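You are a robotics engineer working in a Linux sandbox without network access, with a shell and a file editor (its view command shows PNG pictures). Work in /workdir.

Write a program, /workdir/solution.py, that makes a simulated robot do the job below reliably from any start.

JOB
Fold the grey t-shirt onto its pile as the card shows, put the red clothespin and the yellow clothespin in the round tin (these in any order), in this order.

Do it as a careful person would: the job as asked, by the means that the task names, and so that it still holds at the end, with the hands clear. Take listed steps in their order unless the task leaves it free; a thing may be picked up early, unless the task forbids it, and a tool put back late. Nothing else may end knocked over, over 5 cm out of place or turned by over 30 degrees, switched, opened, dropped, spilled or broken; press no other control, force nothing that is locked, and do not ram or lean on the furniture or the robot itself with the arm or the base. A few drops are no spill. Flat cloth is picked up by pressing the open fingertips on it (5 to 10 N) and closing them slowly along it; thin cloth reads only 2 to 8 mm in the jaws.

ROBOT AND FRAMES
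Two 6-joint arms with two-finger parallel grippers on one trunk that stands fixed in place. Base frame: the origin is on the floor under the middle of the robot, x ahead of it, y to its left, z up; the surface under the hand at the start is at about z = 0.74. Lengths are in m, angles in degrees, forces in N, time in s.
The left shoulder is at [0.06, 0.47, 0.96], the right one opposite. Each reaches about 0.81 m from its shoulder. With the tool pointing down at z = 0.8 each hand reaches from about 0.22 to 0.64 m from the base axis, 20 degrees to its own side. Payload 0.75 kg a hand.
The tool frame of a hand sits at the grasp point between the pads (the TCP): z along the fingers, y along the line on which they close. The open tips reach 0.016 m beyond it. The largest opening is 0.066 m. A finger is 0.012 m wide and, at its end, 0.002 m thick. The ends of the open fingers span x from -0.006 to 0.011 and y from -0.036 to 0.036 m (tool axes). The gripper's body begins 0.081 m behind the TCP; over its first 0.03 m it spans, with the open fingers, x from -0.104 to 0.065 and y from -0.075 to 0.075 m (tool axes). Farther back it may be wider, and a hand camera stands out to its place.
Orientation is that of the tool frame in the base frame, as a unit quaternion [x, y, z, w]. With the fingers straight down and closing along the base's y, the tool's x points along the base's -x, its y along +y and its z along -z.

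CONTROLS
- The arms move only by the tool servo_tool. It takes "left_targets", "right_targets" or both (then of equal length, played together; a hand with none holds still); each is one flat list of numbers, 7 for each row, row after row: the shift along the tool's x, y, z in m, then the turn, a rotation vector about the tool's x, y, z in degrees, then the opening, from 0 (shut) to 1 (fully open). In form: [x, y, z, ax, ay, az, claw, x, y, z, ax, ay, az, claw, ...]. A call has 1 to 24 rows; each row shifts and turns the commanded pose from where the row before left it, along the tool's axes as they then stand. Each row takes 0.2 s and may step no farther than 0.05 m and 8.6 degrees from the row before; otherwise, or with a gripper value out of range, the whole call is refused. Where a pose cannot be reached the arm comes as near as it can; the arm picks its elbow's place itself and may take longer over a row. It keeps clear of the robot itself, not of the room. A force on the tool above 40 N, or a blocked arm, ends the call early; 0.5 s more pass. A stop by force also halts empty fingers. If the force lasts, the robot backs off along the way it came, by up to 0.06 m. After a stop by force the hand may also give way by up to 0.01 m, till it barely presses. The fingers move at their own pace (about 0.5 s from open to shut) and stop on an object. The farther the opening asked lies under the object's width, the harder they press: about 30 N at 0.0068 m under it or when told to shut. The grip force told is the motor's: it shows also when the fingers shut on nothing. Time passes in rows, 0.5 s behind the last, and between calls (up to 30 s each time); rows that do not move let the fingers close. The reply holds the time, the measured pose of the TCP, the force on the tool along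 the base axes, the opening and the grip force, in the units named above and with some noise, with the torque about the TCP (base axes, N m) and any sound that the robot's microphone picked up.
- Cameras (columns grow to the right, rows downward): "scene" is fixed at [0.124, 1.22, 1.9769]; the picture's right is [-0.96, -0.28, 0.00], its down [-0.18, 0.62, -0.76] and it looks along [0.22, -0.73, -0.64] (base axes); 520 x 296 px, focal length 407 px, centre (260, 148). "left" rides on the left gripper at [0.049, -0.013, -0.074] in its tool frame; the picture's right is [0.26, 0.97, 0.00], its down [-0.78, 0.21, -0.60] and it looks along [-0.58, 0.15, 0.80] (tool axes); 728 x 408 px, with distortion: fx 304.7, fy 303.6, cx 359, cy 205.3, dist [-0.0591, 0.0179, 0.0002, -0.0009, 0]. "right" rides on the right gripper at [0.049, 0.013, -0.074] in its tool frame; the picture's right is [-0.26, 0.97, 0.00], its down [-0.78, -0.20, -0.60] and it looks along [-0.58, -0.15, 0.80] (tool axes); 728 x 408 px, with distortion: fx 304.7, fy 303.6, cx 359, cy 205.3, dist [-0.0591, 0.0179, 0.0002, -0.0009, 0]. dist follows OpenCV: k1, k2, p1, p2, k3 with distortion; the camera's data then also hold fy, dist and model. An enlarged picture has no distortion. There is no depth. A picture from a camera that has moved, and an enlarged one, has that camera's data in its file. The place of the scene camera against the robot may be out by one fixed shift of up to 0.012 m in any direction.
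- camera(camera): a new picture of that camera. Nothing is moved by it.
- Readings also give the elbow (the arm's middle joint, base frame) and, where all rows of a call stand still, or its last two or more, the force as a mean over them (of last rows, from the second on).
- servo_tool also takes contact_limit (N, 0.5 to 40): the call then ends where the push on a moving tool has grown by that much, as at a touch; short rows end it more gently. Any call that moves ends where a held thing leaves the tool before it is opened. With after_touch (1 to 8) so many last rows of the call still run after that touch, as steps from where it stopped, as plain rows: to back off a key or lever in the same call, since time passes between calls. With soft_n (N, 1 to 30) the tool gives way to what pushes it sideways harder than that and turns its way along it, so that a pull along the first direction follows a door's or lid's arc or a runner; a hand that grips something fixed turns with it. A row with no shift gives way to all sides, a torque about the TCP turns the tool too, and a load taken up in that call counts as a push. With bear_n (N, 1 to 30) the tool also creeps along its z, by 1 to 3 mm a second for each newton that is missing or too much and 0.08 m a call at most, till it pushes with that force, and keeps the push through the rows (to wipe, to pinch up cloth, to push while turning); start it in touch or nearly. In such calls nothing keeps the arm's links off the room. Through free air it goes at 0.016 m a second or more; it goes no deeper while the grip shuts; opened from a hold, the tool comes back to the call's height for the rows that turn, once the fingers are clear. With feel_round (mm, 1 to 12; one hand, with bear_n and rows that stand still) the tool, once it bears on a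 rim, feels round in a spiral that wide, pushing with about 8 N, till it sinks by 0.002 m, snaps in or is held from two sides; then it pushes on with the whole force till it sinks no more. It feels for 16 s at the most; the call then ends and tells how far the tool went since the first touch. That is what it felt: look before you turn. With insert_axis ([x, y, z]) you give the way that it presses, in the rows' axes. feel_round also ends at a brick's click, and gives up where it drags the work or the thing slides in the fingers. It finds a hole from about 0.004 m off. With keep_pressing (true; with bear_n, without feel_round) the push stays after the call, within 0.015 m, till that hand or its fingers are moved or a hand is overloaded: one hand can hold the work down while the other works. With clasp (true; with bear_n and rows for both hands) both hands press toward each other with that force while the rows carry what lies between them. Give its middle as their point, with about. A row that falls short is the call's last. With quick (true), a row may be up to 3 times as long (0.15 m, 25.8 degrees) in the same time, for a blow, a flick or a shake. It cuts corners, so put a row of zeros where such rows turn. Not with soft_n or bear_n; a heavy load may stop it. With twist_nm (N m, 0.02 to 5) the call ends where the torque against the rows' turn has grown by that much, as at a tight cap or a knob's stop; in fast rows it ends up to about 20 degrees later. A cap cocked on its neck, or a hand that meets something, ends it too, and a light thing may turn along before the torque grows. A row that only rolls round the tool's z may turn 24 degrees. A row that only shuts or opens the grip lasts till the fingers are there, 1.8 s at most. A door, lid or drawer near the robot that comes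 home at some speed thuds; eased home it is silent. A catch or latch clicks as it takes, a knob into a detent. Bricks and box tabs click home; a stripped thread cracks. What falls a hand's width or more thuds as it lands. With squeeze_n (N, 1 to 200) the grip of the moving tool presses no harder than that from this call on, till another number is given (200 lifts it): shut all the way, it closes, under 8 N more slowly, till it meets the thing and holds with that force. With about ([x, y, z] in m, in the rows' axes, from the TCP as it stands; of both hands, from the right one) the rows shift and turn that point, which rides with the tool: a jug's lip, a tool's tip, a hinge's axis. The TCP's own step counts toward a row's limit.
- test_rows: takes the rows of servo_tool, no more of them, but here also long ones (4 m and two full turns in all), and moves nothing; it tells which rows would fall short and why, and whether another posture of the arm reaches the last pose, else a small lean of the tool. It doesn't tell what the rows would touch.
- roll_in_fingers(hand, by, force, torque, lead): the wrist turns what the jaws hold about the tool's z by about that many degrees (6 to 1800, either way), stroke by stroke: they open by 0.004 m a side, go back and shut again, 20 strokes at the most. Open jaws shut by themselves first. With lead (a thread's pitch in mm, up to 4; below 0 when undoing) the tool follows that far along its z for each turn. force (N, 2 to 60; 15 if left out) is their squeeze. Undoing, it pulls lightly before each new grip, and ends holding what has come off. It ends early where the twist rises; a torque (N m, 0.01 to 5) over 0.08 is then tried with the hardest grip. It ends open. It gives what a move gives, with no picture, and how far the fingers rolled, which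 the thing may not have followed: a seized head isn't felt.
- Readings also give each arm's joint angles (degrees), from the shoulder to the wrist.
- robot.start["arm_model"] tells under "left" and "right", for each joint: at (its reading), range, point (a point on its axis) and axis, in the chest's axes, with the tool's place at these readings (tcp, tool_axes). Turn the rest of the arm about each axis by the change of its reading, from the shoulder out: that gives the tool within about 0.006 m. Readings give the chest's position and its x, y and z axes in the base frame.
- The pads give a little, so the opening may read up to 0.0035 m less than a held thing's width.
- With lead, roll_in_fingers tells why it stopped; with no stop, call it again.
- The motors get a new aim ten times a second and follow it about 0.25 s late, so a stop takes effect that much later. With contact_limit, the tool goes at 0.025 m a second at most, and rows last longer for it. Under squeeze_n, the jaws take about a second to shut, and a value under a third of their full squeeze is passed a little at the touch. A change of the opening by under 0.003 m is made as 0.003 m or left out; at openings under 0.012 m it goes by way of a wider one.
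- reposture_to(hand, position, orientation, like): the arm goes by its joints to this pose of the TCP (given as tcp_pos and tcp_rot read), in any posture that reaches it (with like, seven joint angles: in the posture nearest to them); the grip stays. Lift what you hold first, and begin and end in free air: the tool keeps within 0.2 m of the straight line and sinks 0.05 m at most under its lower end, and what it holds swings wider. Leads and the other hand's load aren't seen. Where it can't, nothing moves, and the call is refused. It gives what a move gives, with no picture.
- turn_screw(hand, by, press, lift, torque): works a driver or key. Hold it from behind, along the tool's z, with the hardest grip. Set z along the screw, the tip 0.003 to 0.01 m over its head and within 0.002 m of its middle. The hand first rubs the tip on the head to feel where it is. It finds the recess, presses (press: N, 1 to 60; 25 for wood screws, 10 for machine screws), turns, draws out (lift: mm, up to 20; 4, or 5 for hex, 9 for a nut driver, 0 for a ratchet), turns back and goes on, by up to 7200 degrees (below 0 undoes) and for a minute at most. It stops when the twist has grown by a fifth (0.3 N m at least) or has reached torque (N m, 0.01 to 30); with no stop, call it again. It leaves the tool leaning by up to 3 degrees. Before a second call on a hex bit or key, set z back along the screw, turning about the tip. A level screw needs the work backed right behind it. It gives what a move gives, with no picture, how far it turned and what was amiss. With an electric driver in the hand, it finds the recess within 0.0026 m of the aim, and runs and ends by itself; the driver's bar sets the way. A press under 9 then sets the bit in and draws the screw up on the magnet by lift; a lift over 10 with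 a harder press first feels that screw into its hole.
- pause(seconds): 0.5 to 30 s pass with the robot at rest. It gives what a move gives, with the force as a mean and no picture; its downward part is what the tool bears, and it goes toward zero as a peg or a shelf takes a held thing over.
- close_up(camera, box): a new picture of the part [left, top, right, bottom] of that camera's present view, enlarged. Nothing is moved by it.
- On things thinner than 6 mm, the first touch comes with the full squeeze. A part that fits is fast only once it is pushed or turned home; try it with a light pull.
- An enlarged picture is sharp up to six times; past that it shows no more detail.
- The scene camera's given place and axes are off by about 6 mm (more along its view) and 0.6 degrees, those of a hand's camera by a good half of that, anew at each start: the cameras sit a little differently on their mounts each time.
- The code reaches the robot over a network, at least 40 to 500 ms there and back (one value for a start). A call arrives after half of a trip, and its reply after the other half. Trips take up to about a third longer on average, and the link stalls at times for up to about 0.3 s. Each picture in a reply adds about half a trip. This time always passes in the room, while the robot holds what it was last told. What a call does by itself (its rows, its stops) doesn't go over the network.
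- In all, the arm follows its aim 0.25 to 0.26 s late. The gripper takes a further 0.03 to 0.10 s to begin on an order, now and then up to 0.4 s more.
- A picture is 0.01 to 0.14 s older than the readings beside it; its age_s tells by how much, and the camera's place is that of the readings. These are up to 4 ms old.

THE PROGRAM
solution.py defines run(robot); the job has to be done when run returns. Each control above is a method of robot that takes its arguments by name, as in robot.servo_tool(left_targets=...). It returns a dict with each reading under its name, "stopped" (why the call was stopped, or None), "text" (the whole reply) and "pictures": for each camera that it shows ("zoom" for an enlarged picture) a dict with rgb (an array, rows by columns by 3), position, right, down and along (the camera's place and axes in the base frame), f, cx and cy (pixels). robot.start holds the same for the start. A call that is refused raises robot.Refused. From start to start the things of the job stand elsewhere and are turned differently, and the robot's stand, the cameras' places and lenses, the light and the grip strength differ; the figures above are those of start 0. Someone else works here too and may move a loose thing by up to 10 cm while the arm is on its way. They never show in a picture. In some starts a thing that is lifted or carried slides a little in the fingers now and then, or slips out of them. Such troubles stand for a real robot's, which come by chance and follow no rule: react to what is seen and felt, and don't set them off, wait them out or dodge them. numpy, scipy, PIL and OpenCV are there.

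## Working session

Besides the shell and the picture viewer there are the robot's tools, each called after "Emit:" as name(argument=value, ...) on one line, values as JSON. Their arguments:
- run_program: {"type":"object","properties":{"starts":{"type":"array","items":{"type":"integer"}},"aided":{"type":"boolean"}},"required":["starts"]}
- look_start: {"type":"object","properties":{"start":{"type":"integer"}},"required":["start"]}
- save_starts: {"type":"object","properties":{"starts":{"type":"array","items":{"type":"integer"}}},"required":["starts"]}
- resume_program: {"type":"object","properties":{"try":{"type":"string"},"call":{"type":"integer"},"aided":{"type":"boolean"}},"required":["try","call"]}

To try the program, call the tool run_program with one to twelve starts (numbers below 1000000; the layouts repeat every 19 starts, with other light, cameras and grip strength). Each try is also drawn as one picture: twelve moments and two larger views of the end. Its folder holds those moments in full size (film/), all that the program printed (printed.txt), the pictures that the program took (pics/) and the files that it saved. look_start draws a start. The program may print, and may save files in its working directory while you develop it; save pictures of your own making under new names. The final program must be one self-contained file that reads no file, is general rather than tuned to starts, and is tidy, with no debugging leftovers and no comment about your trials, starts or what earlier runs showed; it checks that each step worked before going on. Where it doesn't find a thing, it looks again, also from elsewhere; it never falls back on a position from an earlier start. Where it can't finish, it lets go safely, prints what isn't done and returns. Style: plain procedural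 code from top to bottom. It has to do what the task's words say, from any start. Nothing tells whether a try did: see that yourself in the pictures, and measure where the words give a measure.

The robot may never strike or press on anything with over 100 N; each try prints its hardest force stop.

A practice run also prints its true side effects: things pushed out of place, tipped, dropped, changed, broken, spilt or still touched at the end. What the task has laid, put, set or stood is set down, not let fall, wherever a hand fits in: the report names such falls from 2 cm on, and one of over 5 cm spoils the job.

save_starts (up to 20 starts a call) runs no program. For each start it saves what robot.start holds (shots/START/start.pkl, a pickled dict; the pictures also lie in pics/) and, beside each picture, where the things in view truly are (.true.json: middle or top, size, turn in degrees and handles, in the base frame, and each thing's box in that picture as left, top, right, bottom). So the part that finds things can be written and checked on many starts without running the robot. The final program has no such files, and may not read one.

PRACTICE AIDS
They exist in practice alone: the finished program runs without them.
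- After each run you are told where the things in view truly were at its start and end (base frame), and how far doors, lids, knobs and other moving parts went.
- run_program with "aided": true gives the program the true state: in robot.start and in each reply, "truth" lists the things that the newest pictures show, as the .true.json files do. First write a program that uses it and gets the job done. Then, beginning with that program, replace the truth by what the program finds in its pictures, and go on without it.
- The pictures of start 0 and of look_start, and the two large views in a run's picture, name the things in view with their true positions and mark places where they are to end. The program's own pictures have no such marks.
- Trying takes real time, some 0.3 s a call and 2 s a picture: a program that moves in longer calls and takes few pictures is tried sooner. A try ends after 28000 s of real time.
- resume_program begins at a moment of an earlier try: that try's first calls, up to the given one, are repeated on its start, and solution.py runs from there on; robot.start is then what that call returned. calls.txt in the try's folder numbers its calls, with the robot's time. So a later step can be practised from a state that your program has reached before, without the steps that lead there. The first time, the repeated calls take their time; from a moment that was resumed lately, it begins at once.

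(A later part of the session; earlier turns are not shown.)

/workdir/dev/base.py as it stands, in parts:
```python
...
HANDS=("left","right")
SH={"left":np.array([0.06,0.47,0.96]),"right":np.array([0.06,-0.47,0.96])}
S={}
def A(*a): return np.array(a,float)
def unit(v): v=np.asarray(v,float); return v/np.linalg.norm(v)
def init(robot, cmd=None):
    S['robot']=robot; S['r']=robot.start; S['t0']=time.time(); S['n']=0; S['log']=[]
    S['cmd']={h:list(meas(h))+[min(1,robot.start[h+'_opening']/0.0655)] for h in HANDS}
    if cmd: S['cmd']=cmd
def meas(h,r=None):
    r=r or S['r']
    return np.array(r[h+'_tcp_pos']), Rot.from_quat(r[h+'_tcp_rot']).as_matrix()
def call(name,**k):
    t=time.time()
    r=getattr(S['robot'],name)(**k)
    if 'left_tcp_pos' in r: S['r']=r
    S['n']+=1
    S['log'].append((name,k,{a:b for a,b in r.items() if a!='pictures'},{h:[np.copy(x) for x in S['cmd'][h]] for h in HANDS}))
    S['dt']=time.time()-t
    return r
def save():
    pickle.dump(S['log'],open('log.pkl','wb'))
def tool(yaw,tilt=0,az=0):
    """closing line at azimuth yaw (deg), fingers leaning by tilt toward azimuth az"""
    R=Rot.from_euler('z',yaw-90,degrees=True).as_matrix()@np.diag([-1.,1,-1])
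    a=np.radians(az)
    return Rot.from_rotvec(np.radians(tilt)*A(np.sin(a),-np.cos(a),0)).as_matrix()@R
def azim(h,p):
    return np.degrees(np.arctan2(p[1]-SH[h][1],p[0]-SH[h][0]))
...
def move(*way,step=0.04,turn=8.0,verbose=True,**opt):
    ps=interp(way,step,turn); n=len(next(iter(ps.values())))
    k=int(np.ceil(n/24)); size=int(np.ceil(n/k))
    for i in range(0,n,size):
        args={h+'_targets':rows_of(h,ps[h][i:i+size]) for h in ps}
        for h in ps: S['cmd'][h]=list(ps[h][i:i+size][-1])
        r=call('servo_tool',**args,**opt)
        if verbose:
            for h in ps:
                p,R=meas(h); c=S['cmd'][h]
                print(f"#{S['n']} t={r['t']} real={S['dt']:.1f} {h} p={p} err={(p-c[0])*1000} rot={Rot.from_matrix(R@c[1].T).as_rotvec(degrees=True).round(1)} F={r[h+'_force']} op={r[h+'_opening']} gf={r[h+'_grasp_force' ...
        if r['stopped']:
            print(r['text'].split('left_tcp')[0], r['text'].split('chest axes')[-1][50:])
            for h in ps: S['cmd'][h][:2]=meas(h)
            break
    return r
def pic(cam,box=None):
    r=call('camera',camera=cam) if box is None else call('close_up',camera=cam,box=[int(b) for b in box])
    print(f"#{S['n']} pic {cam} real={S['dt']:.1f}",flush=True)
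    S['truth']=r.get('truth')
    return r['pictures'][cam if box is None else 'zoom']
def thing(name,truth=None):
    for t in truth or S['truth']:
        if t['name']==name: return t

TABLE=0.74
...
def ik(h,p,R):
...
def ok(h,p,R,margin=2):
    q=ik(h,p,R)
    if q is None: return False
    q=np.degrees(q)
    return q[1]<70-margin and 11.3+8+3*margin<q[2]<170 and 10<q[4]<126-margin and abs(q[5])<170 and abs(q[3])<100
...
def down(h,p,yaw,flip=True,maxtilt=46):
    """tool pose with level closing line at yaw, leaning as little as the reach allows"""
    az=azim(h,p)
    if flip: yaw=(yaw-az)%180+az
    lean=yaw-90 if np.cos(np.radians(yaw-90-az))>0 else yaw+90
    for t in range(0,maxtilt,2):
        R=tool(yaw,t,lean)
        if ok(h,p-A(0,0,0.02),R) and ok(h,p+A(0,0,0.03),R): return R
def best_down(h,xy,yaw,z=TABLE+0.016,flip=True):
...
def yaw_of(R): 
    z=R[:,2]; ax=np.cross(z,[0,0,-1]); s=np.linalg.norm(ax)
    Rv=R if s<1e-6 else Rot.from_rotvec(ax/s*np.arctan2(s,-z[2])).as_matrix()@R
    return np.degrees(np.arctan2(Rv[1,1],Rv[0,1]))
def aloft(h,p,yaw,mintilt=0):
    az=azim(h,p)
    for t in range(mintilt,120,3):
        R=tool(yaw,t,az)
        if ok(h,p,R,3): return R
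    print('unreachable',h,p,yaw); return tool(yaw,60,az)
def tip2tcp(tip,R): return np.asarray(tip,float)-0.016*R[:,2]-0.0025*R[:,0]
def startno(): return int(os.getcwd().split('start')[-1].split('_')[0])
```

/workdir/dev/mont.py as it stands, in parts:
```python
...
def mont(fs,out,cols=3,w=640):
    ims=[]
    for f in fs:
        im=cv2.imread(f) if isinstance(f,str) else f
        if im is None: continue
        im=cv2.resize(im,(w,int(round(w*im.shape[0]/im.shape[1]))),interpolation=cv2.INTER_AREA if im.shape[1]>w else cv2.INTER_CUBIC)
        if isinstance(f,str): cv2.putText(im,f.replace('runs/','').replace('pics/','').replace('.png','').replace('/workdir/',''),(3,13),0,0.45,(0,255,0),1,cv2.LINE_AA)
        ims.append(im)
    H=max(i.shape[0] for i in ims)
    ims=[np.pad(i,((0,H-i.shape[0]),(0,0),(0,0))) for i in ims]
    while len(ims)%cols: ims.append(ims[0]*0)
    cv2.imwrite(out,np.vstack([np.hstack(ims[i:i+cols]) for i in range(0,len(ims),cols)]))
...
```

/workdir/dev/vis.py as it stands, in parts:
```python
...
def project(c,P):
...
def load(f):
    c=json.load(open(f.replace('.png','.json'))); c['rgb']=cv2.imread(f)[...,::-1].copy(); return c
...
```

```bash
cd /workdir; cat >> dev/base.py <<'EOF'

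from vis import project
def scene(pts=None):
    c=S['robot'].start['pictures'].get('scene') or S.get('scene0')
    if c is None: c=S['scene0']=pic('scene')
    if pts is None: pts=[(x,y,0.74) for x in (0.22,0.78) for y in (-0.33,0.3)]+[(0.5,0,0.95)]
    uv=project(c,pts); lo=np.clip(uv.min(0),0,[519,295]); hi=np.clip(uv.max(0),1,[520,296])
    return pic('scene',[lo[0],lo[1],hi[0],hi[1]])
def shirt(show=True):
    t=thing('grey t-shirt')
    if t is None: print('shirt not in view'); return S['shirt']
    P=np.array(t['own_corners']+[t['neck']]); S['shirt']=P
    if show: print('SHIRT hemA',P[0],'hemB',P[1],'slvB',P[2],'slvA',P[3],'neck',P[4],'open',t['lies_open'],'top',t['top_z'],flush=True)
    return P
def grasp(hs,opening=0.75,over=0.018,nclose=5,hover=0.07):
    """hs: hand->(xy,R)"""
    w=lambda dz,g:{h:(tip2tcp(A(xy[0],xy[1],TABLE+dz),R),R,g) for h,(xy,R) in hs.items()}
    return move(w(hover,opening),dict(w(0.015,opening),step=0.03),dict(w(-over,opening),n=2),dict(w(-over,opening),n=1),dict(w(-over,0),n=nclose),dict(w(-over,0),n=2))
LEFT_EDGE={0:.56,1:.42,2:.42,3:.37,4:.23,5:.28,6:.45,7:.33,8:.38,9:.48,10:.28,11:.42,12:.52,13:.42,14:.38,15:.52,16:.45,17:.36,18:.5}
def clear_aided(truth):
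    yl=LEFT_EDGE[startno()%19]; h='left'
    for name,dest in (('red clothespin',A(0.31,yl-0.04)),('yellow clothespin',A(0.41,yl-0.04))):
        t=thing(name,truth); c=A(*t['centre'][:2],TABLE+0.018)
        R=down(h,c,t['yaw']+90)
        if R is None: print('cannot reach',name); continue
        R2=tool(90)
        up=A(0,0,0.08)
        move({h:(c+A(0,0,0.15),R,0.6)},{h:(c+A(0,0,.03),R,0.6)},{h:(c-A(0,0,0.006),R,0.6),'step':0.012},{h:(None,None,None),'n':2},{h:(None,None,0),'n':3},{h:(None,None,0),'n':2})
        d=A(*dest,TABLE+0.018)
        move({h:(c+up,R,0)},{h:(d+up,R2,0)},{h:(d-A(0,0,0.004),R2,0),'step':0.02},{h:(None,None,None),'n':2},{h:(None,None,0.5),'n':3},{h:(d+up,R2,0.5)})
    t=thing('round tin',truth); c=A(*t['centre'][:2],TABLE+0.03); d=A(0.66,yl-0.07,TABLE+0.03)
    R=down(h,c,azim(h,c)+90); R2=down(h,d,azim(h,d)+90)
    d=d+0.02*unit(d-c)
    move({h:(c+A(0,0,0.1),R,0.5)},{h:(c,R,0.5),'step':0.02},{h:(c,R,1)},{h:(d,R2,1),'step':0.02},{h:(d-0.02*unit(d-c),R2,0.5)},{h:(d+A(0,0,0.1),R2,0.5)})
EOF
cat > solution.py <<'EOF'
import sys; sys.path.insert(0,'/workdir/dev')
from base import *
def calib(robot):
    rng=np.random.default_rng(startno()); data=[]
    tr=robot.start['truth']
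    move({h:(SH[h]+A(0.25,0,0.1),tool(90),1) for h in HANDS})
    for h in HANDS:
        n=0
        while n<22:
            tg=np.array(thing(rng.choice(['red clothespin','yellow clothespin']),tr)['centre'])
            p=A(rng.uniform(0.28,0.62),rng.uniform(-0.15,0.3)*(1 if h=='left' else -1),rng.choice([rng.uniform(0.85,0.92),rng.uniform(0.9,1.25)]))
            R=tool(azim(h,p)+90+rng.uniform(-100,100),rng.uniform(0,50),azim(h,p)+rng.uniform(-80,80))
            if not ok(h,p,R,4) or (p[1]<-0.1 and (p[2]<0.95 or p[0]>0.52)): continue
            cam=p+R@A(0.049,0,-0.074); d=R.T@(tg-cam); a=unit(A(-0.58,0,0.8)); dn=unit(A(-0.8,0,-0.58))
            if d@a<0.05 or not(-0.6<d@dn/(d@a)<-0.05) or abs(d[1]/(d@a))>0.8: continue
            hi=S['cmd'][h][0].copy(); hi[2]=max(hi[2],0.95); p2=p.copy(); p2[2]=max(p[2],0.95)
            move({h:(hi,None,1)},{h:(p2,R,1)},{h:(p,R,1)})
            call('pause',seconds=0.5)
            c=pic(h); data.append((h,c,{a:b for a,b in S['r'].items() if a!='pictures'},S['truth'])); n+=1
        move({h:(S['cmd'][h][0]*[1,1,0]+A(0,0,1.0),None,1)},{h:(SH[h]+A(0.25,0,0.1),tool(90),1)})
    pickle.dump(data,open('calib.pkl','wb'))
def unfold(robot):
    tr=robot.start['truth']; S['truth']=tr; k=startno()
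    move({'right':(SH['right']+A(0.3,0.1,0.1),tool(90),1)})
    clear_aided(tr)
    home={'left':(A(0.33,0.35,0.98),tool(90),1),'right':(A(0.33,-0.35,0.98),tool(90),1)}
    move({'left':home['left']})
    scene(); t=thing('grey t-shirt'); P=shirt()
    u=unit((P[3]-t['centre'])*[1,1,0]); g=P[3]-0.018*u
    R=best_down('right',g,np.degrees(np.arctan2(u[1],u[0]))+90)
    move({'right':(A(g[0],g[1],0.9),R,0.6)})
    grasp({'right':(g,R)},0.6)
    y=yaw_of(R)
    p1=A(0.42,0.03,1.36); p2=A(0.42,-0.36,1.05)
    move({'right':(A(g[0]-0.03,g[1]-0.02,0.95),None,0)},{'right':(p1,aloft('right',p1,y),0)},{'right':(None,None,0),'n':3},step=0.048)
    pic('scene'); shirt()
    move({'right':(p2,aloft('right',p2,y),0),'left':(A(0.36,0.14,0.98),tool(50),0.7)})
    pic('left'); scene(); P=shirt()
    i=min((0,1,2),key=lambda i:-P[i][1]); print('tail is',i)
    d=unit((P[i]-A(0.42,-0.2,0))*[1,1,0]); g=P[i]-0.02*d
    R=best_down('left',g,np.degrees(np.arctan2(d[1],d[0]))+90)
    grasp({'left':(g,R)},0.6)
    yl=yaw_of(R)
    pl=A(0.56,0.27,1.16); pr=A(0.56,-0.27,1.16)
    move({'left':(A(g[0],g[1],0.85),None,0)},{'left':(pl,aloft('left',pl,yl),0),'right':(pr,aloft('right',pr,y),0)},{'left':(None,None,0),'n':2})
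    pic('scene'); shirt()
    for hw in (0.29,0.305):
        pl[1]=hw; pr[1]=-hw
        move({'left':(pl.copy(),None,0),'right':(pr.copy(),None,0),'n':2})
        pic('scene'); P=shirt(); print('dist',np.linalg.norm(P[i]-P[3]))
    pl=A(0.30,0.29,0.775); pr=A(0.30,-0.29,0.775)
    move({'left':(pl,tool(yl),0),'right':(pr,tool(y),0)},step=0.035)
    move({'left':(None,None,0.6),'right':(None,None,0.6),'n':3},{'left':(A(0.3,0.3,0.9),None,1),'right':(A(0.3,-0.3,0.9),None,1)},{'left':(A(0.42,0.25,1.15),tool(30,15,-40),1),'right':(A(0.42,-0.25,1.15),tool(150,15,40),1)})
    scene(); shirt(); pic('left'); pic('right')
def run(robot):
    init(robot)
    try:
        (calib if startno() in (1,4,8,13) else unfold)(robot)
    finally:
        print('total',time.time()-S['t0']); save()
EOF
cat > dev/fake.py <<'EOF'
"""dry run of solution.py with a kinematic stand-in robot (catches crashes and refused rows)"""
import sys,os,pickle,json,numpy as np
sys.path.insert(0,'/workdir'); sys.path.insert(0,'/workdir/dev')
from scipy.spatial.transform import Rotation as Rot
import base
class Fake:
    class Refused(Exception): pass
    def __init__(s,k):
        s.start=pickle.load(open(f'/workdir/shots/{k%19}/start.pkl','rb')); s.start['truth']=json.load(open(f'/workdir/shots/{k%19}/pics/000_scene.true.json'))['things']
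        s.pose={h:[np.array(s.start[h+'_tcp_pos']),Rot.from_quat(s.start[h+'_tcp_rot']).as_matrix()] for h in ('left','right')}; s.t=0; s.op={'left':.066,'right':.066}
    def rep(s):
        r=dict(s.start); r['t']=round(s.t,1); r['pictures']=dict(r['pictures'],zoom=r['pictures']['scene'])
        for h,(p,R) in s.pose.items(): r[h+'_tcp_pos']=list(p); r[h+'_tcp_rot']=list(Rot.from_matrix(R).as_quat()); r[h+'_opening']=max(0.003,s.op[h])
        return r
    def servo_tool(s,**k):
        for h in s.pose:
            if h+'_targets' in k:
                rows=np.array(k[h+'_targets']).reshape(-1,7); assert 1<=len(rows)<=24; m=3 if k.get('quick') else 1; bad=0
                for r in rows:
                    assert np.linalg.norm(r[:3])<=0.05*m and (np.linalg.norm(r[3:6])<=8.6*m or np.linalg.norm(r[3:5])<1e-6) and 0<=r[6]<=1,r
                    p,R=s.pose[h]; s.pose[h]=[p+R@r[:3],R@Rot.from_rotvec(r[3:6],degrees=True).as_matrix()]; s.op[h]=r[6]*0.066
                    if not base.ok(h,*s.pose[h],0): bad+=1; last=s.pose[h]
                if bad: q=base.ik(h,*last); print('!!! unreachable rows',h,bad,last[0],None if q is None else np.degrees(q).round())
        s.t+=0.2*len(rows)+0.8; return s.rep()
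    def __getattr__(s,n): return lambda **k: s.rep()
k=int(sys.argv[1]); d=f'/tmp/fake_start{k}'; os.makedirs(d,exist_ok=True); os.chdir(d)
import solution; solution.run(Fake(k))
EOF
for k in 1 4 0 9 12 15 16 18 6 11; do echo == $k; python3 dev/fake.py $k 2>&1 | grep -v '^#' | grep -v SHIRT | tail -12; done
```

```text
== 1
total 0.1709439754486084
== 4
!!! unreachable rows right 2 [ 0.4034 -0.1046  1.0934] [ 45.   4.  86.   6.  53. 177.]
!!! unreachable rows right 1 [ 0.3707 -0.0412  1.0149] [ 52.  13.  88.   6.  46. 179.]
!!! unreachable rows right 2 [ 0.3948 -0.184   1.0478] [ 37.  -6. 106.  10.  44. 171.]
total 0.1596846580505371
== 0
  File "/workdir/dev/fake.py", line 27, in <module>
    import solution; solution.run(Fake(k))
                     ~~~~~~~~~~~~^^^^^^^^^
  File "/workdir/solution.py", line 58, in run
    (calib if startno() in (1,4,8,13) else unfold)(robot)
    ~~~~~~~~~~~~~~~~~~~~~~~~~~~~~~~~~~~~~~~~~~~~~~^^^^^^^
  File "/workdir/solution.py", line 30, in unfold
    R=best_down('right',g,np.degrees(np.arctan2(u[1],u[0]))+90)
  File "/workdir/dev/base.py", line 130, in best_down
    return best[1]
           ~~~~^^^
TypeError: 'NoneType' object is not subscriptable
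== 9
  File "/workdir/dev/fake.py", line 27, in <module>
    import solution; solution.run(Fake(k))
                     ~~~~~~~~~~~~^^^^^^^^^
  File "/workdir/solution.py", line 58, in run
    (calib if startno() in (1,4,8,13) else unfold)(robot)
    ~~~~~~~~~~~~~~~~~~~~~~~~~~~~~~~~~~~~~~~~~~~~~~^^^^^^^
  File "/workdir/solution.py", line 41, in unfold
    R=best_down('left',g,np.degrees(np.arctan2(d[1],d[0]))+90)
  File "/workdir/dev/base.py", line 130, in best_down
    return best[1]
           ~~~~^^^
TypeError: 'NoneType' object is not subscriptable
== 12
  File "/workdir/dev/fake.py", line 27, in <module>
    import solution; solution.run(Fake(k))
                     ~~~~~~~~~~~~^^^^^^^^^
  File "/workdir/solution.py", line 58, in run
    (calib if startno() in (1,4,8,13) else unfold)(robot)
    ~~~~~~~~~~~~~~~~~~~~~~~~~~~~~~~~~~~~~~~~~~~~~~^^^^^^^
  File "/workdir/solution.py", line 41, in unfold
    R=best_down('left',g,np.degrees(np.arctan2(d[1],d[0]))+90)
  File "/workdir/dev/base.py", line 130, in best_down
    return best[1]
           ~~~~^^^
TypeError: 'NoneType' object is not subscriptable
== 15
  File "/workdir/dev/fake.py", line 27, in <module>
    import solution; solution.run(Fake(k))
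                     ~~~~~~~~~~~~^^^^^^^^^
  File "/workdir/solution.py", line 58, in run
    (calib if startno() in (1,4,8,13) else unfold)(robot)
    ~~~~~~~~~~~~~~~~~~~~~~~~~~~~~~~~~~~~~~~~~~~~~~^^^^^^^
  File "/workdir/solution.py", line 41, in unfold
    R=best_down('left',g,np.degrees(np.arctan2(d[1],d[0]))+90)
  File "/workdir/dev/base.py", line 130, in best_down
    return best[1]
           ~~~~^^^
TypeError: 'NoneType' object is not subscriptable
== 16
  File "/workdir/dev/fake.py", line 27, in <module>
    import solution; solution.run(Fake(k))
                     ~~~~~~~~~~~~^^^^^^^^^
  File "/workdir/solution.py", line 58, in run
    (calib if startno() in (1,4,8,13) else unfold)(robot)
    ~~~~~~~~~~~~~~~~~~~~~~~~~~~~~~~~~~~~~~~~~~~~~~^^^^^^^
  File "/workdir/solution.py", line 41, in unfold
    R=best_down('left',g,np.degrees(np.arctan2(d[1],d[0]))+90)
  File "/workdir/dev/base.py", line 130, in best_down
    return best[1]
           ~~~~^^^
TypeError: 'NoneType' object is not subscriptable
== 18
  File "/workdir/dev/fake.py", line 27, in <module>
    import solution; solution.run(Fake(k))
                     ~~~~~~~~~~~~^^^^^^^^^
  File "/workdir/solution.py", line 58, in run
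    (calib if startno() in (1,4,8,13) else unfold)(robot)
    ~~~~~~~~~~~~~~~~~~~~~~~~~~~~~~~~~~~~~~~~~~~~~~^^^^^^^
  File "/workdir/solution.py", line 41, in unfold
    R=best_down('left',g,np.degrees(np.arctan2(d[1],d[0]))+90)
  File "/workdir/dev/base.py", line 130, in best_down
    return best[1]
           ~~~~^^^
TypeError: 'NoneType' object is not subscriptable
== 6
  File "/workdir/dev/fake.py", line 27, in <module>
    import solution; solution.run(Fake(k))
                     ~~~~~~~~~~~~^^^^^^^^^
  File "/workdir/solution.py", line 58, in run
    (calib if startno() in (1,4,8,13) else unfold)(robot)
    ~~~~~~~~~~~~~~~~~~~~~~~~~~~~~~~~~~~~~~~~~~~~~~^^^^^^^
  File "/workdir/solution.py", line 41, in unfold
    R=best_down('left',g,np.degrees(np.arctan2(d[1],d[0]))+90)
  File "/workdir/dev/base.py", line 130, in best_down
    return best[1]
           ~~~~^^^
TypeError: 'NoneType' object is not subscriptable
== 11
  File "/workdir/dev/fake.py", line 27, in <module>
    import solution; solution.run(Fake(k))
                     ~~~~~~~~~~~~^^^^^^^^^
  File "/workdir/solution.py", line 58, in run
    (calib if startno() in (1,4,8,13) else unfold)(robot)
    ~~~~~~~~~~~~~~~~~~~~~~~~~~~~~~~~~~~~~~~~~~~~~~^^^^^^^
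  File "/workdir/solution.py", line 41, in unfold
    R=best_down('left',g,np.degrees(np.arctan2(d[1],d[0]))+90)
  File "/workdir/dev/base.py", line 130, in best_down
    return best[1]
           ~~~~^^^
TypeError: 'NoneType' object is not subscriptable
```

```bash
cd /workdir; python3 - <<'EOF'
s=open('dev/base.py').read()
s=s.replace("    return best[1]\n","    return best[1] if best else tool(azim(h,xy)+90,45,azim(h,xy))\n")
open('dev/base.py','w').write(s)
s=open('solution.py').read()
a=s.index("    R=best_down('right',g"); b=s.index("def run(")
body=s[a:b]
new='''    H,O,m=('right','left',1) if g[1]<0.03 else ('left','right',-1)
    M=lambda x,y,z:A(x,m*y,z)
    R=best_down(H,g,np.degrees(np.arctan2(u[1],u[0]))+90)
    move({H:(A(g[0],g[1],0.9),R,0.6)})
    grasp({H:(g,R)},0.6)
    y=yaw_of(R)
    p1=M(0.42,0.03,1.34); p2=M(0.42,-0.34,1.08)
    move({H:(A(g[0]-0.04,g[1]-0.03*m,0.95),None,0)},{H:(p1,aloft(H,p1,y),0)},{H:(None,None,0),'n':3},step=0.048)
    pic('scene'); shirt()
    move({H:(p2,aloft(H,p2,y),0),O:(M(0.36,0.14,0.98),tool(90-40*m),0.7)})
    pic(O); scene(); P=shirt()
    i=min((0,1,2),key=lambda i:-m*P[i][1]); print('tail is',i)
    d=unit((P[i]-M(0.42,-0.2,0))*[1,1,0]); g=P[i]-0.02*d
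    R=best_down(O,g,np.degrees(np.arctan2(d[1],d[0]))+90)
    grasp({O:(g,R)},0.6)
    yl=yaw_of(R)
    pl=M(0.56,0.27,1.16); pr=M(0.56,-0.27,1.16)
    move({O:(A(g[0],g[1],0.85),None,0)},{O:(pl,aloft(O,pl,yl),0),H:(pr,aloft(H,pr,y),0)},{O:(None,None,0),'n':2})
    pic('scene'); shirt()
    for hw in (0.29,0.305):
        pl[1]=m*hw; pr[1]=-m*hw
        move({O:(pl.copy(),None,0),H:(pr.copy(),None,0),'n':2})
        pic('scene'); P=shirt(); print('dist',np.linalg.norm(P[i]-P[3]))
    pl=M(0.32,0.29,0.775); pr=M(0.32,-0.29,0.775)
    move({O:(pl,tool(yl),0),H:(pr,tool(y),0)},step=0.035)
    move({'left':(None,None,0.6),'right':(None,None,0.6),'n':3},{'left':(A(0.32,0.3,0.9),None,1),'right':(A(0.32,-0.3,0.9),None,1)},{'left':(A(0.48,0.2,1.15),tool(50,20,-40),1),'right':(A(0.48,-0.2,1.15),tool(130,20,40),1)})
    scene(); shirt(); pic('left'); pic('right')
'''
s=s[:a]+new+s[b:]
s=s.replace("rng.uniform(-100,100)","rng.uniform(-80,80)")
open('solution.py','w').write(s)
EOF
for k in 1 4 8 13 0 9 12 15 16 18 6 11; do echo == $k; python3 dev/fake.py $k 2>&1 | grep -v '^#' | grep -v SHIRT | tail -12; done
```

```text
== 1
total 0.15172743797302246
== 4
!!! unreachable rows left 1 [ 0.3549 -0.097   1.    ] None
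total 0.14384961128234863
== 8
!!! unreachable rows right 1 [0.3112 0.0548 0.95  ] None
!!! unreachable rows right 1 [0.3112 0.0548 0.95  ] None
total 0.1388697624206543
== 13
!!! unreachable rows right 1 [0.4657 0.0506 0.95  ] None
!!! unreachable rows right 1 [0.4657 0.0506 0.95  ] None
total 0.14716625213623047
== 0
!!! unreachable rows left 1 [0.6694 0.5077 0.87  ] None
best_down left [0.5645 0.0882 0.747 ] 158.7088447802738 (np.float64(40.99999999999999), 20)
tail is 2
best_down right [ 0.5083 -0.0472  0.741 ] 19.653824058053303 (np.float64(20.4), -5)
dist 0.18003610748958107
dist 0.18003610748958107
total 0.09649205207824707
== 9
best_down right [ 0.4976 -0.0357  0.747 ] 201.65598903842252 (np.float64(20.4), -5)
tail is 1
best_down left [ 0.4931 -0.1537  0.742 ] 122.34744349944202 None
!!! unreachable rows left 13 [ 0.4877 -0.1459  0.7351] None
!!! unreachable rows left 3 [ 0.4931 -0.1537  0.85  ] None
dist 0.1255468040214485
dist 0.1255468040214485
total 0.09944581985473633
== 12
!!! unreachable rows left 1 [0.6699 0.4674 0.87  ] None
best_down right [ 0.5616 -0.0084  0.747 ] 155.7185399044891 (np.float64(25.2), 0)
tail is 1
best_down left [ 0.4819 -0.1076  0.742 ] 146.1887999282518 None
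dist 0.12490796611905902
dist 0.12490796611905902
total 0.11272644996643066
== 15
!!! unreachable rows left 1 [0.6734 0.4648 0.87  ] None
/workdir/dev/base.py:127: RuntimeWarning: invalid value encountered in arccos
  c=abs(d)+0.7*np.degrees(np.arccos(-R[2,2]))
best_down right [ 0.4353 -0.0275  0.747 ] 203.76382201932807 (np.float64(nan), -90)
tail is 1
best_down left [ 0.4433 -0.152   0.742 ] 154.13364320590546 None
!!! unreachable rows left 9 [ 0.4383 -0.1439  0.7351] [-58.  72.  41.  -0.  22.  -0.]
dist 0.12541929676090519
dist 0.12541929676090519
total 0.08331489562988281
== 16
!!! unreachable rows left 1 [0.6655 0.3992 0.87  ] [-7. 67. 15. -0. 95.  2.]
best_down right [0.4985 0.0001 0.747 ] 175.26906137622075 (np.float64(16.8), 0)
tail is 1
best_down left [ 0.4542 -0.1194  0.742 ] 157.01128319791934 None
dist 0.12501999840025596
dist 0.12501999840025596
total 0.1027686595916748
== 18
best_down right [ 0.4562 -0.0082  0.747 ] 196.69924423399362 (np.float64(8.400000000000011), 0)
tail is 1
best_down left [ 0.4506 -0.1341  0.742 ] 155.09523119190482 None
dist 0.12535549449465708
dist 0.12535549449465708
total 0.0955049991607666
== 6
!!! unreachable rows left 2 [0.6723 0.3958 0.87  ] None
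/workdir/dev/base.py:127: RuntimeWarning: invalid value encountered in arccos
  c=abs(d)+0.7*np.degrees(np.arccos(-R[2,2]))
best_down right [ 0.457  -0.0729  0.747 ] 186.29681871898438 (np.float64(0.0), 0)
tail is 1
best_down left [ 0.4265 -0.1938  0.742 ] 133.60281897270363 None
!!! unreachable rows left 13 [ 0.4219 -0.1854  0.7351] None
!!! unreachable rows left 3 [ 0.4265 -0.1938  0.85  ] None
dist 0.12588089608832628
dist 0.12588089608832628
total 0.08146500587463379
== 11
best_down right [ 0.6058 -0.1406  0.747 ] 192.23150092123018 (np.float64(40.99999999999999), -20)
tail is 1
best_down left [ 0.5807 -0.2437  0.742 ] 74.77181866191242 None
!!! unreachable rows left 18 [ 0.5751 -0.236   0.7351] None
!!! unreachable rows left 11 [0.5704 0.0131 1.005 ] None
dist 0.12611502686040232
dist 0.12611502686040232
total 0.10345149040222168
```

```bash
cd /workdir; sed -i 's/np.arccos(-R\[2,2\])/np.arccos(min(1,-R[2,2]))/' dev/base.py
```

```text
(no output)
```

Emit:
run_program(starts=[1,4,8,13,0,9,12,15,16,18,6,11], aided=true)

```text
start 1: the program ran to its end; ended at 192 s after 135 calls; force stops 0; side effects: none; picture: runs/004_start1/film.png
truly, at the start (base frame, m): grey t-shirt middle [0.507, -0.268, 0.766], its own corners (two of the hem, then the upper outer ends) [[0.451, -0.288, 0.746], [0.48, -0.243, 0.742], [0.515, -0.303, 0.741], [0.515, -0.123, 0.747]], the middle of its top edge [0.55, -0.233, 0.742], 21% lying open; red clothespin middle [0.358, 0.089, 0.745], turned -84.0 degrees; tin top [0.548, 0.172, 0.744], turned -76.0 degrees; yellow clothespin middle [0.259, 0.157, 0.745], turned 145.0 degrees; round tin middle [0.548, 0.172, 0.765], turned -76.0 degrees
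truly, at the end (base frame, m): grey t-shirt middle [0.507, -0.268, 0.766], its own corners (two of the hem, then the upper outer ends) [[0.451, -0.288, 0.746], [0.48, -0.243, 0.742], [0.515, -0.303, 0.741], [0.515, -0.123, 0.747]], the middle of its top edge [0.55, -0.233, 0.742], 21% lying open; red clothespin middle [0.358, 0.089, 0.745], turned -84.0 degrees; tin top [0.548, 0.172, 0.744], turned -76.0 degrees; yellow clothespin middle [0.259, 0.157, 0.745], turned 145.0 degrees; folded grey t-shirt middle [0.409, -0.667, 0.771], turned -77.0 degrees; folded grey t-shirt middle [0.408, -0.657, 0.75], turned -79.0 degrees
, 1.7, -5.6] op=0.066 gf=0.1 stop=None
#95 pic right real=1.9
#96 t=138.9 real=4.4 right p=[ 0.3792 -0.0403  0.8704] err=[ 3.7549 -0.9457  5.8673] rot=[ 0.2 -0.5  0.1] F=[3.1, 1.6, 3.9] op=0.066 gf=0.0 stop=None
#98 pic right real=2.2
#99 t=142.7 real=3.6 right p=[ 0.3341 -0.2706  1.04  ] err=[ 4.4892  1.0758 -1.4271] rot=[0.1 0.  0. ] F=[10.2, 5.1, 1.9] op=0.066 gf=0.0 stop=None
#101 pic right real=2.0
#102 t=145.6 real=2.6 right p=[ 0.3115 -0.1515  1.1381] err=[-1.6969 -3.4844 -2.0445] rot=[-0.3  0.3  0.3] F=[-6.0, -7.6, -5.4] op=0.066 gf=0.0 stop=None
#104 pic right real=1.7
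#105 t=149.5 real=5.1 right p=[ 0.359  -0.0011  0.8997] err=[ 3.0584 -1.5852  7.0285] rot=[-0.1 -0.5 -0.3] F=[1.3, 2.1, 5.1] op=0.066 gf=0.0 stop=None
#107 pic right real=2.9
#108 t=153.2 real=4.2 right p=[ 0.2967 -0.1968  0.9923] err=[ 3.4045 -0.0111 -2.7589] rot=[-0.2 -0.   0.2] F=[9.8, 6.1, -1.4] op=0.066 gf=0.1 stop=None
#110 pic right real=2.1
#111 t=157.7 real=5.6 right p=[ 0.3406 -0.003   0.8764] err=[ 3.1137 -0.045   6.6868] rot=[ 0.3 -0.8 -0.1] F=[1.6, 2.4, 5.3] op=0.066 gf=0.0 stop=None
#113 pic right real=2.5
#114 t=161.5 real=4.0 right p=[ 0.4738 -0.1965  0.9908] err=[-0.6021 -3.3579  0.6487] rot=[-0.1  0.  -0.2] F=[-13.6, -6.0, -3.7] op=0.066 gf=0.0 stop=None
#116 pic right real=2.1
#117 t=166.0 real=4.4 right p=[0.3637 0.0567 0.8587] err=[1.9656 0.0514 6.3307] rot=[-0.  -0.5  0.5] F=[1.2, 2.4, 4.2] op=0.066 gf=0.0 stop=None
#119 pic right real=2.7
#120 t=170.7 real=6.9 right p=[ 0.4097 -0.253   1.2377] err=[ 2.9523  1.9577 -5.5122] rot=[-0.2  1.   0.1] F=[-2.8, -1.5, -8.2] op=0.066 gf=0.1 stop=None
#122 pic right real=1.9
#123 t=175.2 real=5.1 right p=[0.362  0.0894 0.9211] err=[ 0.3255 -0.6728  4.069 ] rot=[-0.3 -0.7  0.3] F=[3.8, 5.7, 3.6] op=0.066 gf=0.1 stop=None
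#125 pic right real=2.5
#126 t=180.3 real=6.2 right p=[ 0.3912 -0.065   0.8773] err=[1.2027 0.4174 7.0228] rot=[ 0.2 -0.7  0.4] F=[2.0, 0.8, 4.5] op=0.066 gf=0.0 stop=None
#128 pic right real=2.0
#129 t=183.6 real=3.1 right p=[0.3255 0.0037 0.9916] err=[ 0.0158 -1.6067  0.8572] rot=[-0.1 -0.4  0.2] F=[-11.7, -18.9, -6.6] op=0.066 gf=0.1 stop=None
#131 pic right real=1.9
#132 t=187.0 real=3.9 right p=[ 0.4038 -0.0664  0.9084] err=[ 2.2735 -1.3962  6.275 ] rot=[-0.1 -0.4 -0.1] F=[1.9, 0.3, 4.3] op=0.066 gf=0.1 stop=None
#134 pic right real=2.2
#135 t=191.5 real=5.3 right p=[ 0.3133 -0.4693  1.0595] err=[ 3.3  0.7 -0.5] rot=[ 0.8 -0.   0.5] F=[9.4, 0.2, 2.6] op=0.066 gf=0.0 stop=None
total 449.34049677848816

start 4: the program ran to its end; ended at 217 s after 135 calls; force stops 0; side effects: none; picture: runs/004_start4/film.png
truly, at the start (base frame, m): grey t-shirt middle [0.553, -0.329, 0.766], its own corners (two of the hem, then the upper outer ends) [[0.497, -0.352, 0.746], [0.524, -0.305, 0.742], [0.562, -0.363, 0.741], [0.552, -0.183, 0.747]], the middle of its top edge [0.593, -0.291, 0.742], 20% lying open; red clothespin middle [0.349, 0.113, 0.745], turned 78.0 degrees; tin top [0.525, 0.018, 0.744], turned -124.0 degrees; yellow clothespin middle [0.42, -0.115, 0.745], turned -172.0 degrees; round tin middle [0.525, 0.018, 0.765], turned -124.0 degrees
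truly, at the end (base frame, m): grey t-shirt middle [0.553, -0.329, 0.766], its own corners (two of the hem, then the upper outer ends) [[0.497, -0.352, 0.746], [0.524, -0.305, 0.742], [0.562, -0.363, 0.741], [0.552, -0.183, 0.747]], the middle of its top edge [0.593, -0.291, 0.742], 20% lying open; tin top [0.525, 0.018, 0.744], turned -124.0 degrees; yellow clothespin middle [0.42, -0.115, 0.745], turned -172.0 degrees; folded grey t-shirt middle [0.408, -0.713, 0.771], turned -83.0 degrees; folded grey t-shirt middle [0.409, -0.704, 0.75], turned -85.0 degrees
  1.  -0.1] F=[0.2, 1.3, -6.2] op=0.066 gf=0.0 stop=None
#95 pic right real=2.0
#96 t=148.3 real=6.4 right p=[ 0.3592 -0.0631  0.924 ] err=[1.5287 0.7277 4.8835] rot=[-0.2 -0.5 -0.3] F=[1.2, 0.9, 4.8] op=0.066 gf=0.0 stop=None
#98 pic right real=2.0
#99 t=153.9 real=5.7 right p=[ 0.374  -0.2428  1.1895] err=[ 1.7273  3.6931 -9.5876] rot=[-0.6  1.   0. ] F=[-0.4, 0.3, -6.5] op=0.066 gf=0.0 stop=None
#101 pic right real=2.5
#102 t=160.3 real=8.7 right p=[0.4348 0.0256 0.9991] err=[2.8948 0.1234 2.6031] rot=[-0.1 -0.7  0.2] F=[5.1, 4.3, 5.2] op=0.066 gf=0.1 stop=None
#104 pic right real=2.3
#105 t=166.8 real=7.5 right p=[ 0.3062 -0.1131  1.0289] err=[ 2.9174  1.3838 -6.2049] rot=[-1.   0.1 -0.3] F=[8.7, 11.7, 3.8] op=0.066 gf=0.0 stop=None
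#107 pic right real=2.1
#108 t=173.8 real=7.9 right p=[ 0.4897 -0.2522  1.0534] err=[ 3.424   1.2356 -7.1307] rot=[-0.3  0.8  0. ] F=[14.2, 2.6, 2.6] op=0.066 gf=0.0 stop=None
#110 pic right real=2.0
#111 t=179.2 real=5.0 right p=[ 0.3342 -0.279   1.068 ] err=[ 3.0438 -0.6305 -1.2077] rot=[-0.   0.3 -0.3] F=[8.8, 2.4, 4.3] op=0.066 gf=0.0 stop=None
#113 pic right real=2.2
#114 t=183.5 real=4.7 right p=[ 0.3736 -0.012   0.879 ] err=[3.3454 2.1564 2.8321] rot=[-0.4 -0.7  0.1] F=[1.9, 1.5, 3.3] op=0.066 gf=0.0 stop=None
#116 pic right real=2.1
#117 t=188.1 real=4.9 right p=[ 0.3786 -0.278   1.1381] err=[ 3.1144  2.8377 -8.8838] rot=[-0.8  1.   0.4] F=[0.7, 0.8, -6.1] op=0.066 gf=0.1 stop=None
#119 pic right real=2.8
#120 t=192.4 real=3.9 right p=[ 0.3287 -0.1477  1.0869] err=[ 1.0489 -0.7265  4.1299] rot=[ 0.1 -0.4  0. ] F=[1.9, 1.6, 5.1] op=0.066 gf=0.0 stop=None
#122 pic right real=2.0
#123 t=198.4 real=6.3 right p=[ 0.4343 -0.0485  0.9041] err=[1.2356 0.9781 4.7416] rot=[-0.3 -0.7  0.4] F=[2.2, 0.7, 4.0] op=0.066 gf=0.0 stop=None
#125 pic right real=3.5
#126 t=202.4 real=3.1 right p=[0.3512 0.0649 0.9047] err=[0.6243 1.8199 4.1559] rot=[-0.2 -0.6  0.2] F=[1.0, 1.4, 4.9] op=0.066 gf=0.0 stop=None
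#128 pic right real=2.4
#129 t=205.9 real=3.6 right p=[0.2847 0.0089 0.9124] err=[4.054  1.3541 3.4493] rot=[-0.1 -0.4 -0.1] F=[1.6, 2.3, 5.0] op=0.066 gf=0.0 stop=None
#131 pic right real=2.6
#132 t=210.3 real=4.4 right p=[ 0.3779 -0.0232  1.1439] err=[ -1.3509   4.7177 -13.2648] rot=[-2.   0.3 -0. ] F=[0.0, 0.6, -4.9] op=0.066 gf=0.0 stop=None
#134 pic right real=2.3
#135 t=216.5 real=7.2 right p=[ 0.3098 -0.4673  1.0582] err=[-0.2  2.7 -1.8] rot=[0.2 0.1 0.3] F=[-5.1, -1.5, -6.0] op=0.066 gf=0.1 stop=None
total 477.2763366699219

start 8: the program ran to its end; ended at 188 s after 135 calls; force stops 0; side effects: none; picture: runs/004_start8/film.png
truly, at the start (base frame, m): grey t-shirt middle [0.418, -0.226, 0.766], its own corners (two of the hem, then the upper outer ends) [[0.362, -0.248, 0.746], [0.389, -0.202, 0.742], [0.427, -0.26, 0.741], [0.418, -0.08, 0.747]], the middle of its top edge [0.458, -0.189, 0.742], 20% lying open; red clothespin middle [0.341, 0.11, 0.745], turned 111.0 degrees; tin top [0.547, 0.176, 0.744], turned 56.0 degrees; yellow clothespin middle [0.283, 0.031, 0.745], turned 107.0 degrees; round tin middle [0.547, 0.176, 0.765], turned 56.0 degrees
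truly, at the end (base frame, m): grey t-shirt middle [0.418, -0.226, 0.766], its own corners (two of the hem, then the upper outer ends) [[0.362, -0.248, 0.746], [0.389, -0.202, 0.742], [0.427, -0.26, 0.741], [0.418, -0.08, 0.747]], the middle of its top edge [0.458, -0.189, 0.742], 20% lying open; red clothespin middle [0.341, 0.11, 0.745], turned 111.0 degrees; yellow clothespin middle [0.283, 0.031, 0.745], turned 107.0 degrees
9  0.8643] err=[0.1533 0.4908 5.9391] rot=[ 0.3 -0.4 -0.1] F=[1.3, 1.3, 4.4] op=0.0659 gf=0.1 stop=None
#98 pic right real=2.4
#99 t=148.8 real=3.7 right p=[0.3115 0.0505 0.951 ] err=[ 0.2657 -4.2929 56.0167] rot=[ 1.4 -0.8 -0.1] F=[-6.7, -14.6, -2.8] op=0.0659 gf=0.1 stop=None
#101 pic right real=2.3
#102 t=151.2 real=1.8 right p=[0.3111 0.0502 0.9691] err=[  9.9387  19.0843 113.701 ] rot=[ -4.3  -6.1 -22.3] F=[-3.5, -6.2, 0.6] op=0.0659 gf=0.0 stop=None
#104 pic right real=2.0
#105 t=153.6 real=1.6 right p=[0.3104 0.0492 0.9717] err=[-88.4175  26.4786  49.04  ] rot=[ -9.3  18.9 -36.9] F=[-1.9, -5.3, -0.1] op=0.0659 gf=0.1 stop=None
#107 pic right real=2.0
#108 t=155.9 real=2.3 right p=[0.3097 0.0482 0.9732] err=[ -42.9246  270.7419 -195.1955] rot=[-11.9  -4.2  31.3] F=[-2.5, -4.8, -0.1] op=0.0659 gf=0.1 stop=None
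#110 pic right real=2.8
#111 t=159.6 real=3.8 right p=[0.2443 0.1236 0.8202] err=[ -85.9796  190.8002 -193.2126] rot=[-11.6  -2.5  36. ] F=[-0.4, 1.2, 1.4] op=0.0659 gf=0.0 stop=None
#113 pic right real=2.3
#114 t=162.4 real=2.0 right p=[0.2395 0.1187 0.8013] err=[ -60.7881  146.8103 -115.3212] rot=[-32.6 -45.   72.4] F=[-1.0, -1.2, -2.3] op=0.0659 gf=0.0 stop=None
#116 pic right real=2.3
#117 t=164.8 real=2.0 right p=[0.2288 0.1153 0.8131] err=[-91.4869  91.8299 -38.217 ] rot=[-17.1  -2.   62.5] F=[7.5, 26.6, -3.7] op=0.0659 gf=0.1 stop=None
#119 pic right real=2.4
#120 t=167.2 real=2.0 right p=[0.2168 0.1237 0.8546] err=[-67.9824 113.6458 -53.3347] rot=[ 10.6  26.7 -47.3] F=[-2.4, -9.0, 2.2] op=0.0659 gf=0.0 stop=None
#122 pic right real=2.0
#123 t=171.6 real=4.1 right p=[ 0.1974 -0.1712  0.9677] err=[-220.0456   32.283  -135.5242] rot=[ 10.3  26.7 -47.1] F=[3.7, 7.9, 0.4] op=0.0659 gf=0.0 stop=None
#125 pic right real=2.3
#126 t=175.0 real=2.9 right p=[ 0.0936 -0.0691  0.9627] err=[-199.5736  145.4136  -63.2363] rot=[ 11.3  26.5 -46.9] F=[-0.1, 0.9, 4.9] op=0.0659 gf=0.1 stop=None
#128 pic right real=2.3
#129 t=178.6 real=3.5 right p=[0.1989 0.0719 0.8578] err=[-106.2234  107.5673  -64.2337] rot=[ 10.3  26.6 -47.2] F=[-1.3, -11.4, 2.0] op=0.0659 gf=0.1 stop=None
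#131 pic right real=2.6
#132 t=183.1 real=5.6 right p=[0.1601 0.078  0.8556] err=[-122.3551  140.0063    0.1435] rot=[ 10.2  26.5 -47.1] F=[-3.8, -12.9, 1.9] op=0.0659 gf=0.0 stop=None
#134 pic right real=3.5
#135 t=188.4 real=7.3 right p=[-0.0604 -0.285   1.0283] err=[-370.4  185.   -31.7] rot=[ 11.3  26.5 -47.2] F=[-1.6, 4.3, 4.1] op=0.0659 gf=0.1 stop=None
total 451.44226598739624

start 13: the program ran to its end; ended at 215 s after 135 calls; force stops 0; side effects: none; picture: runs/004_start13/film.png
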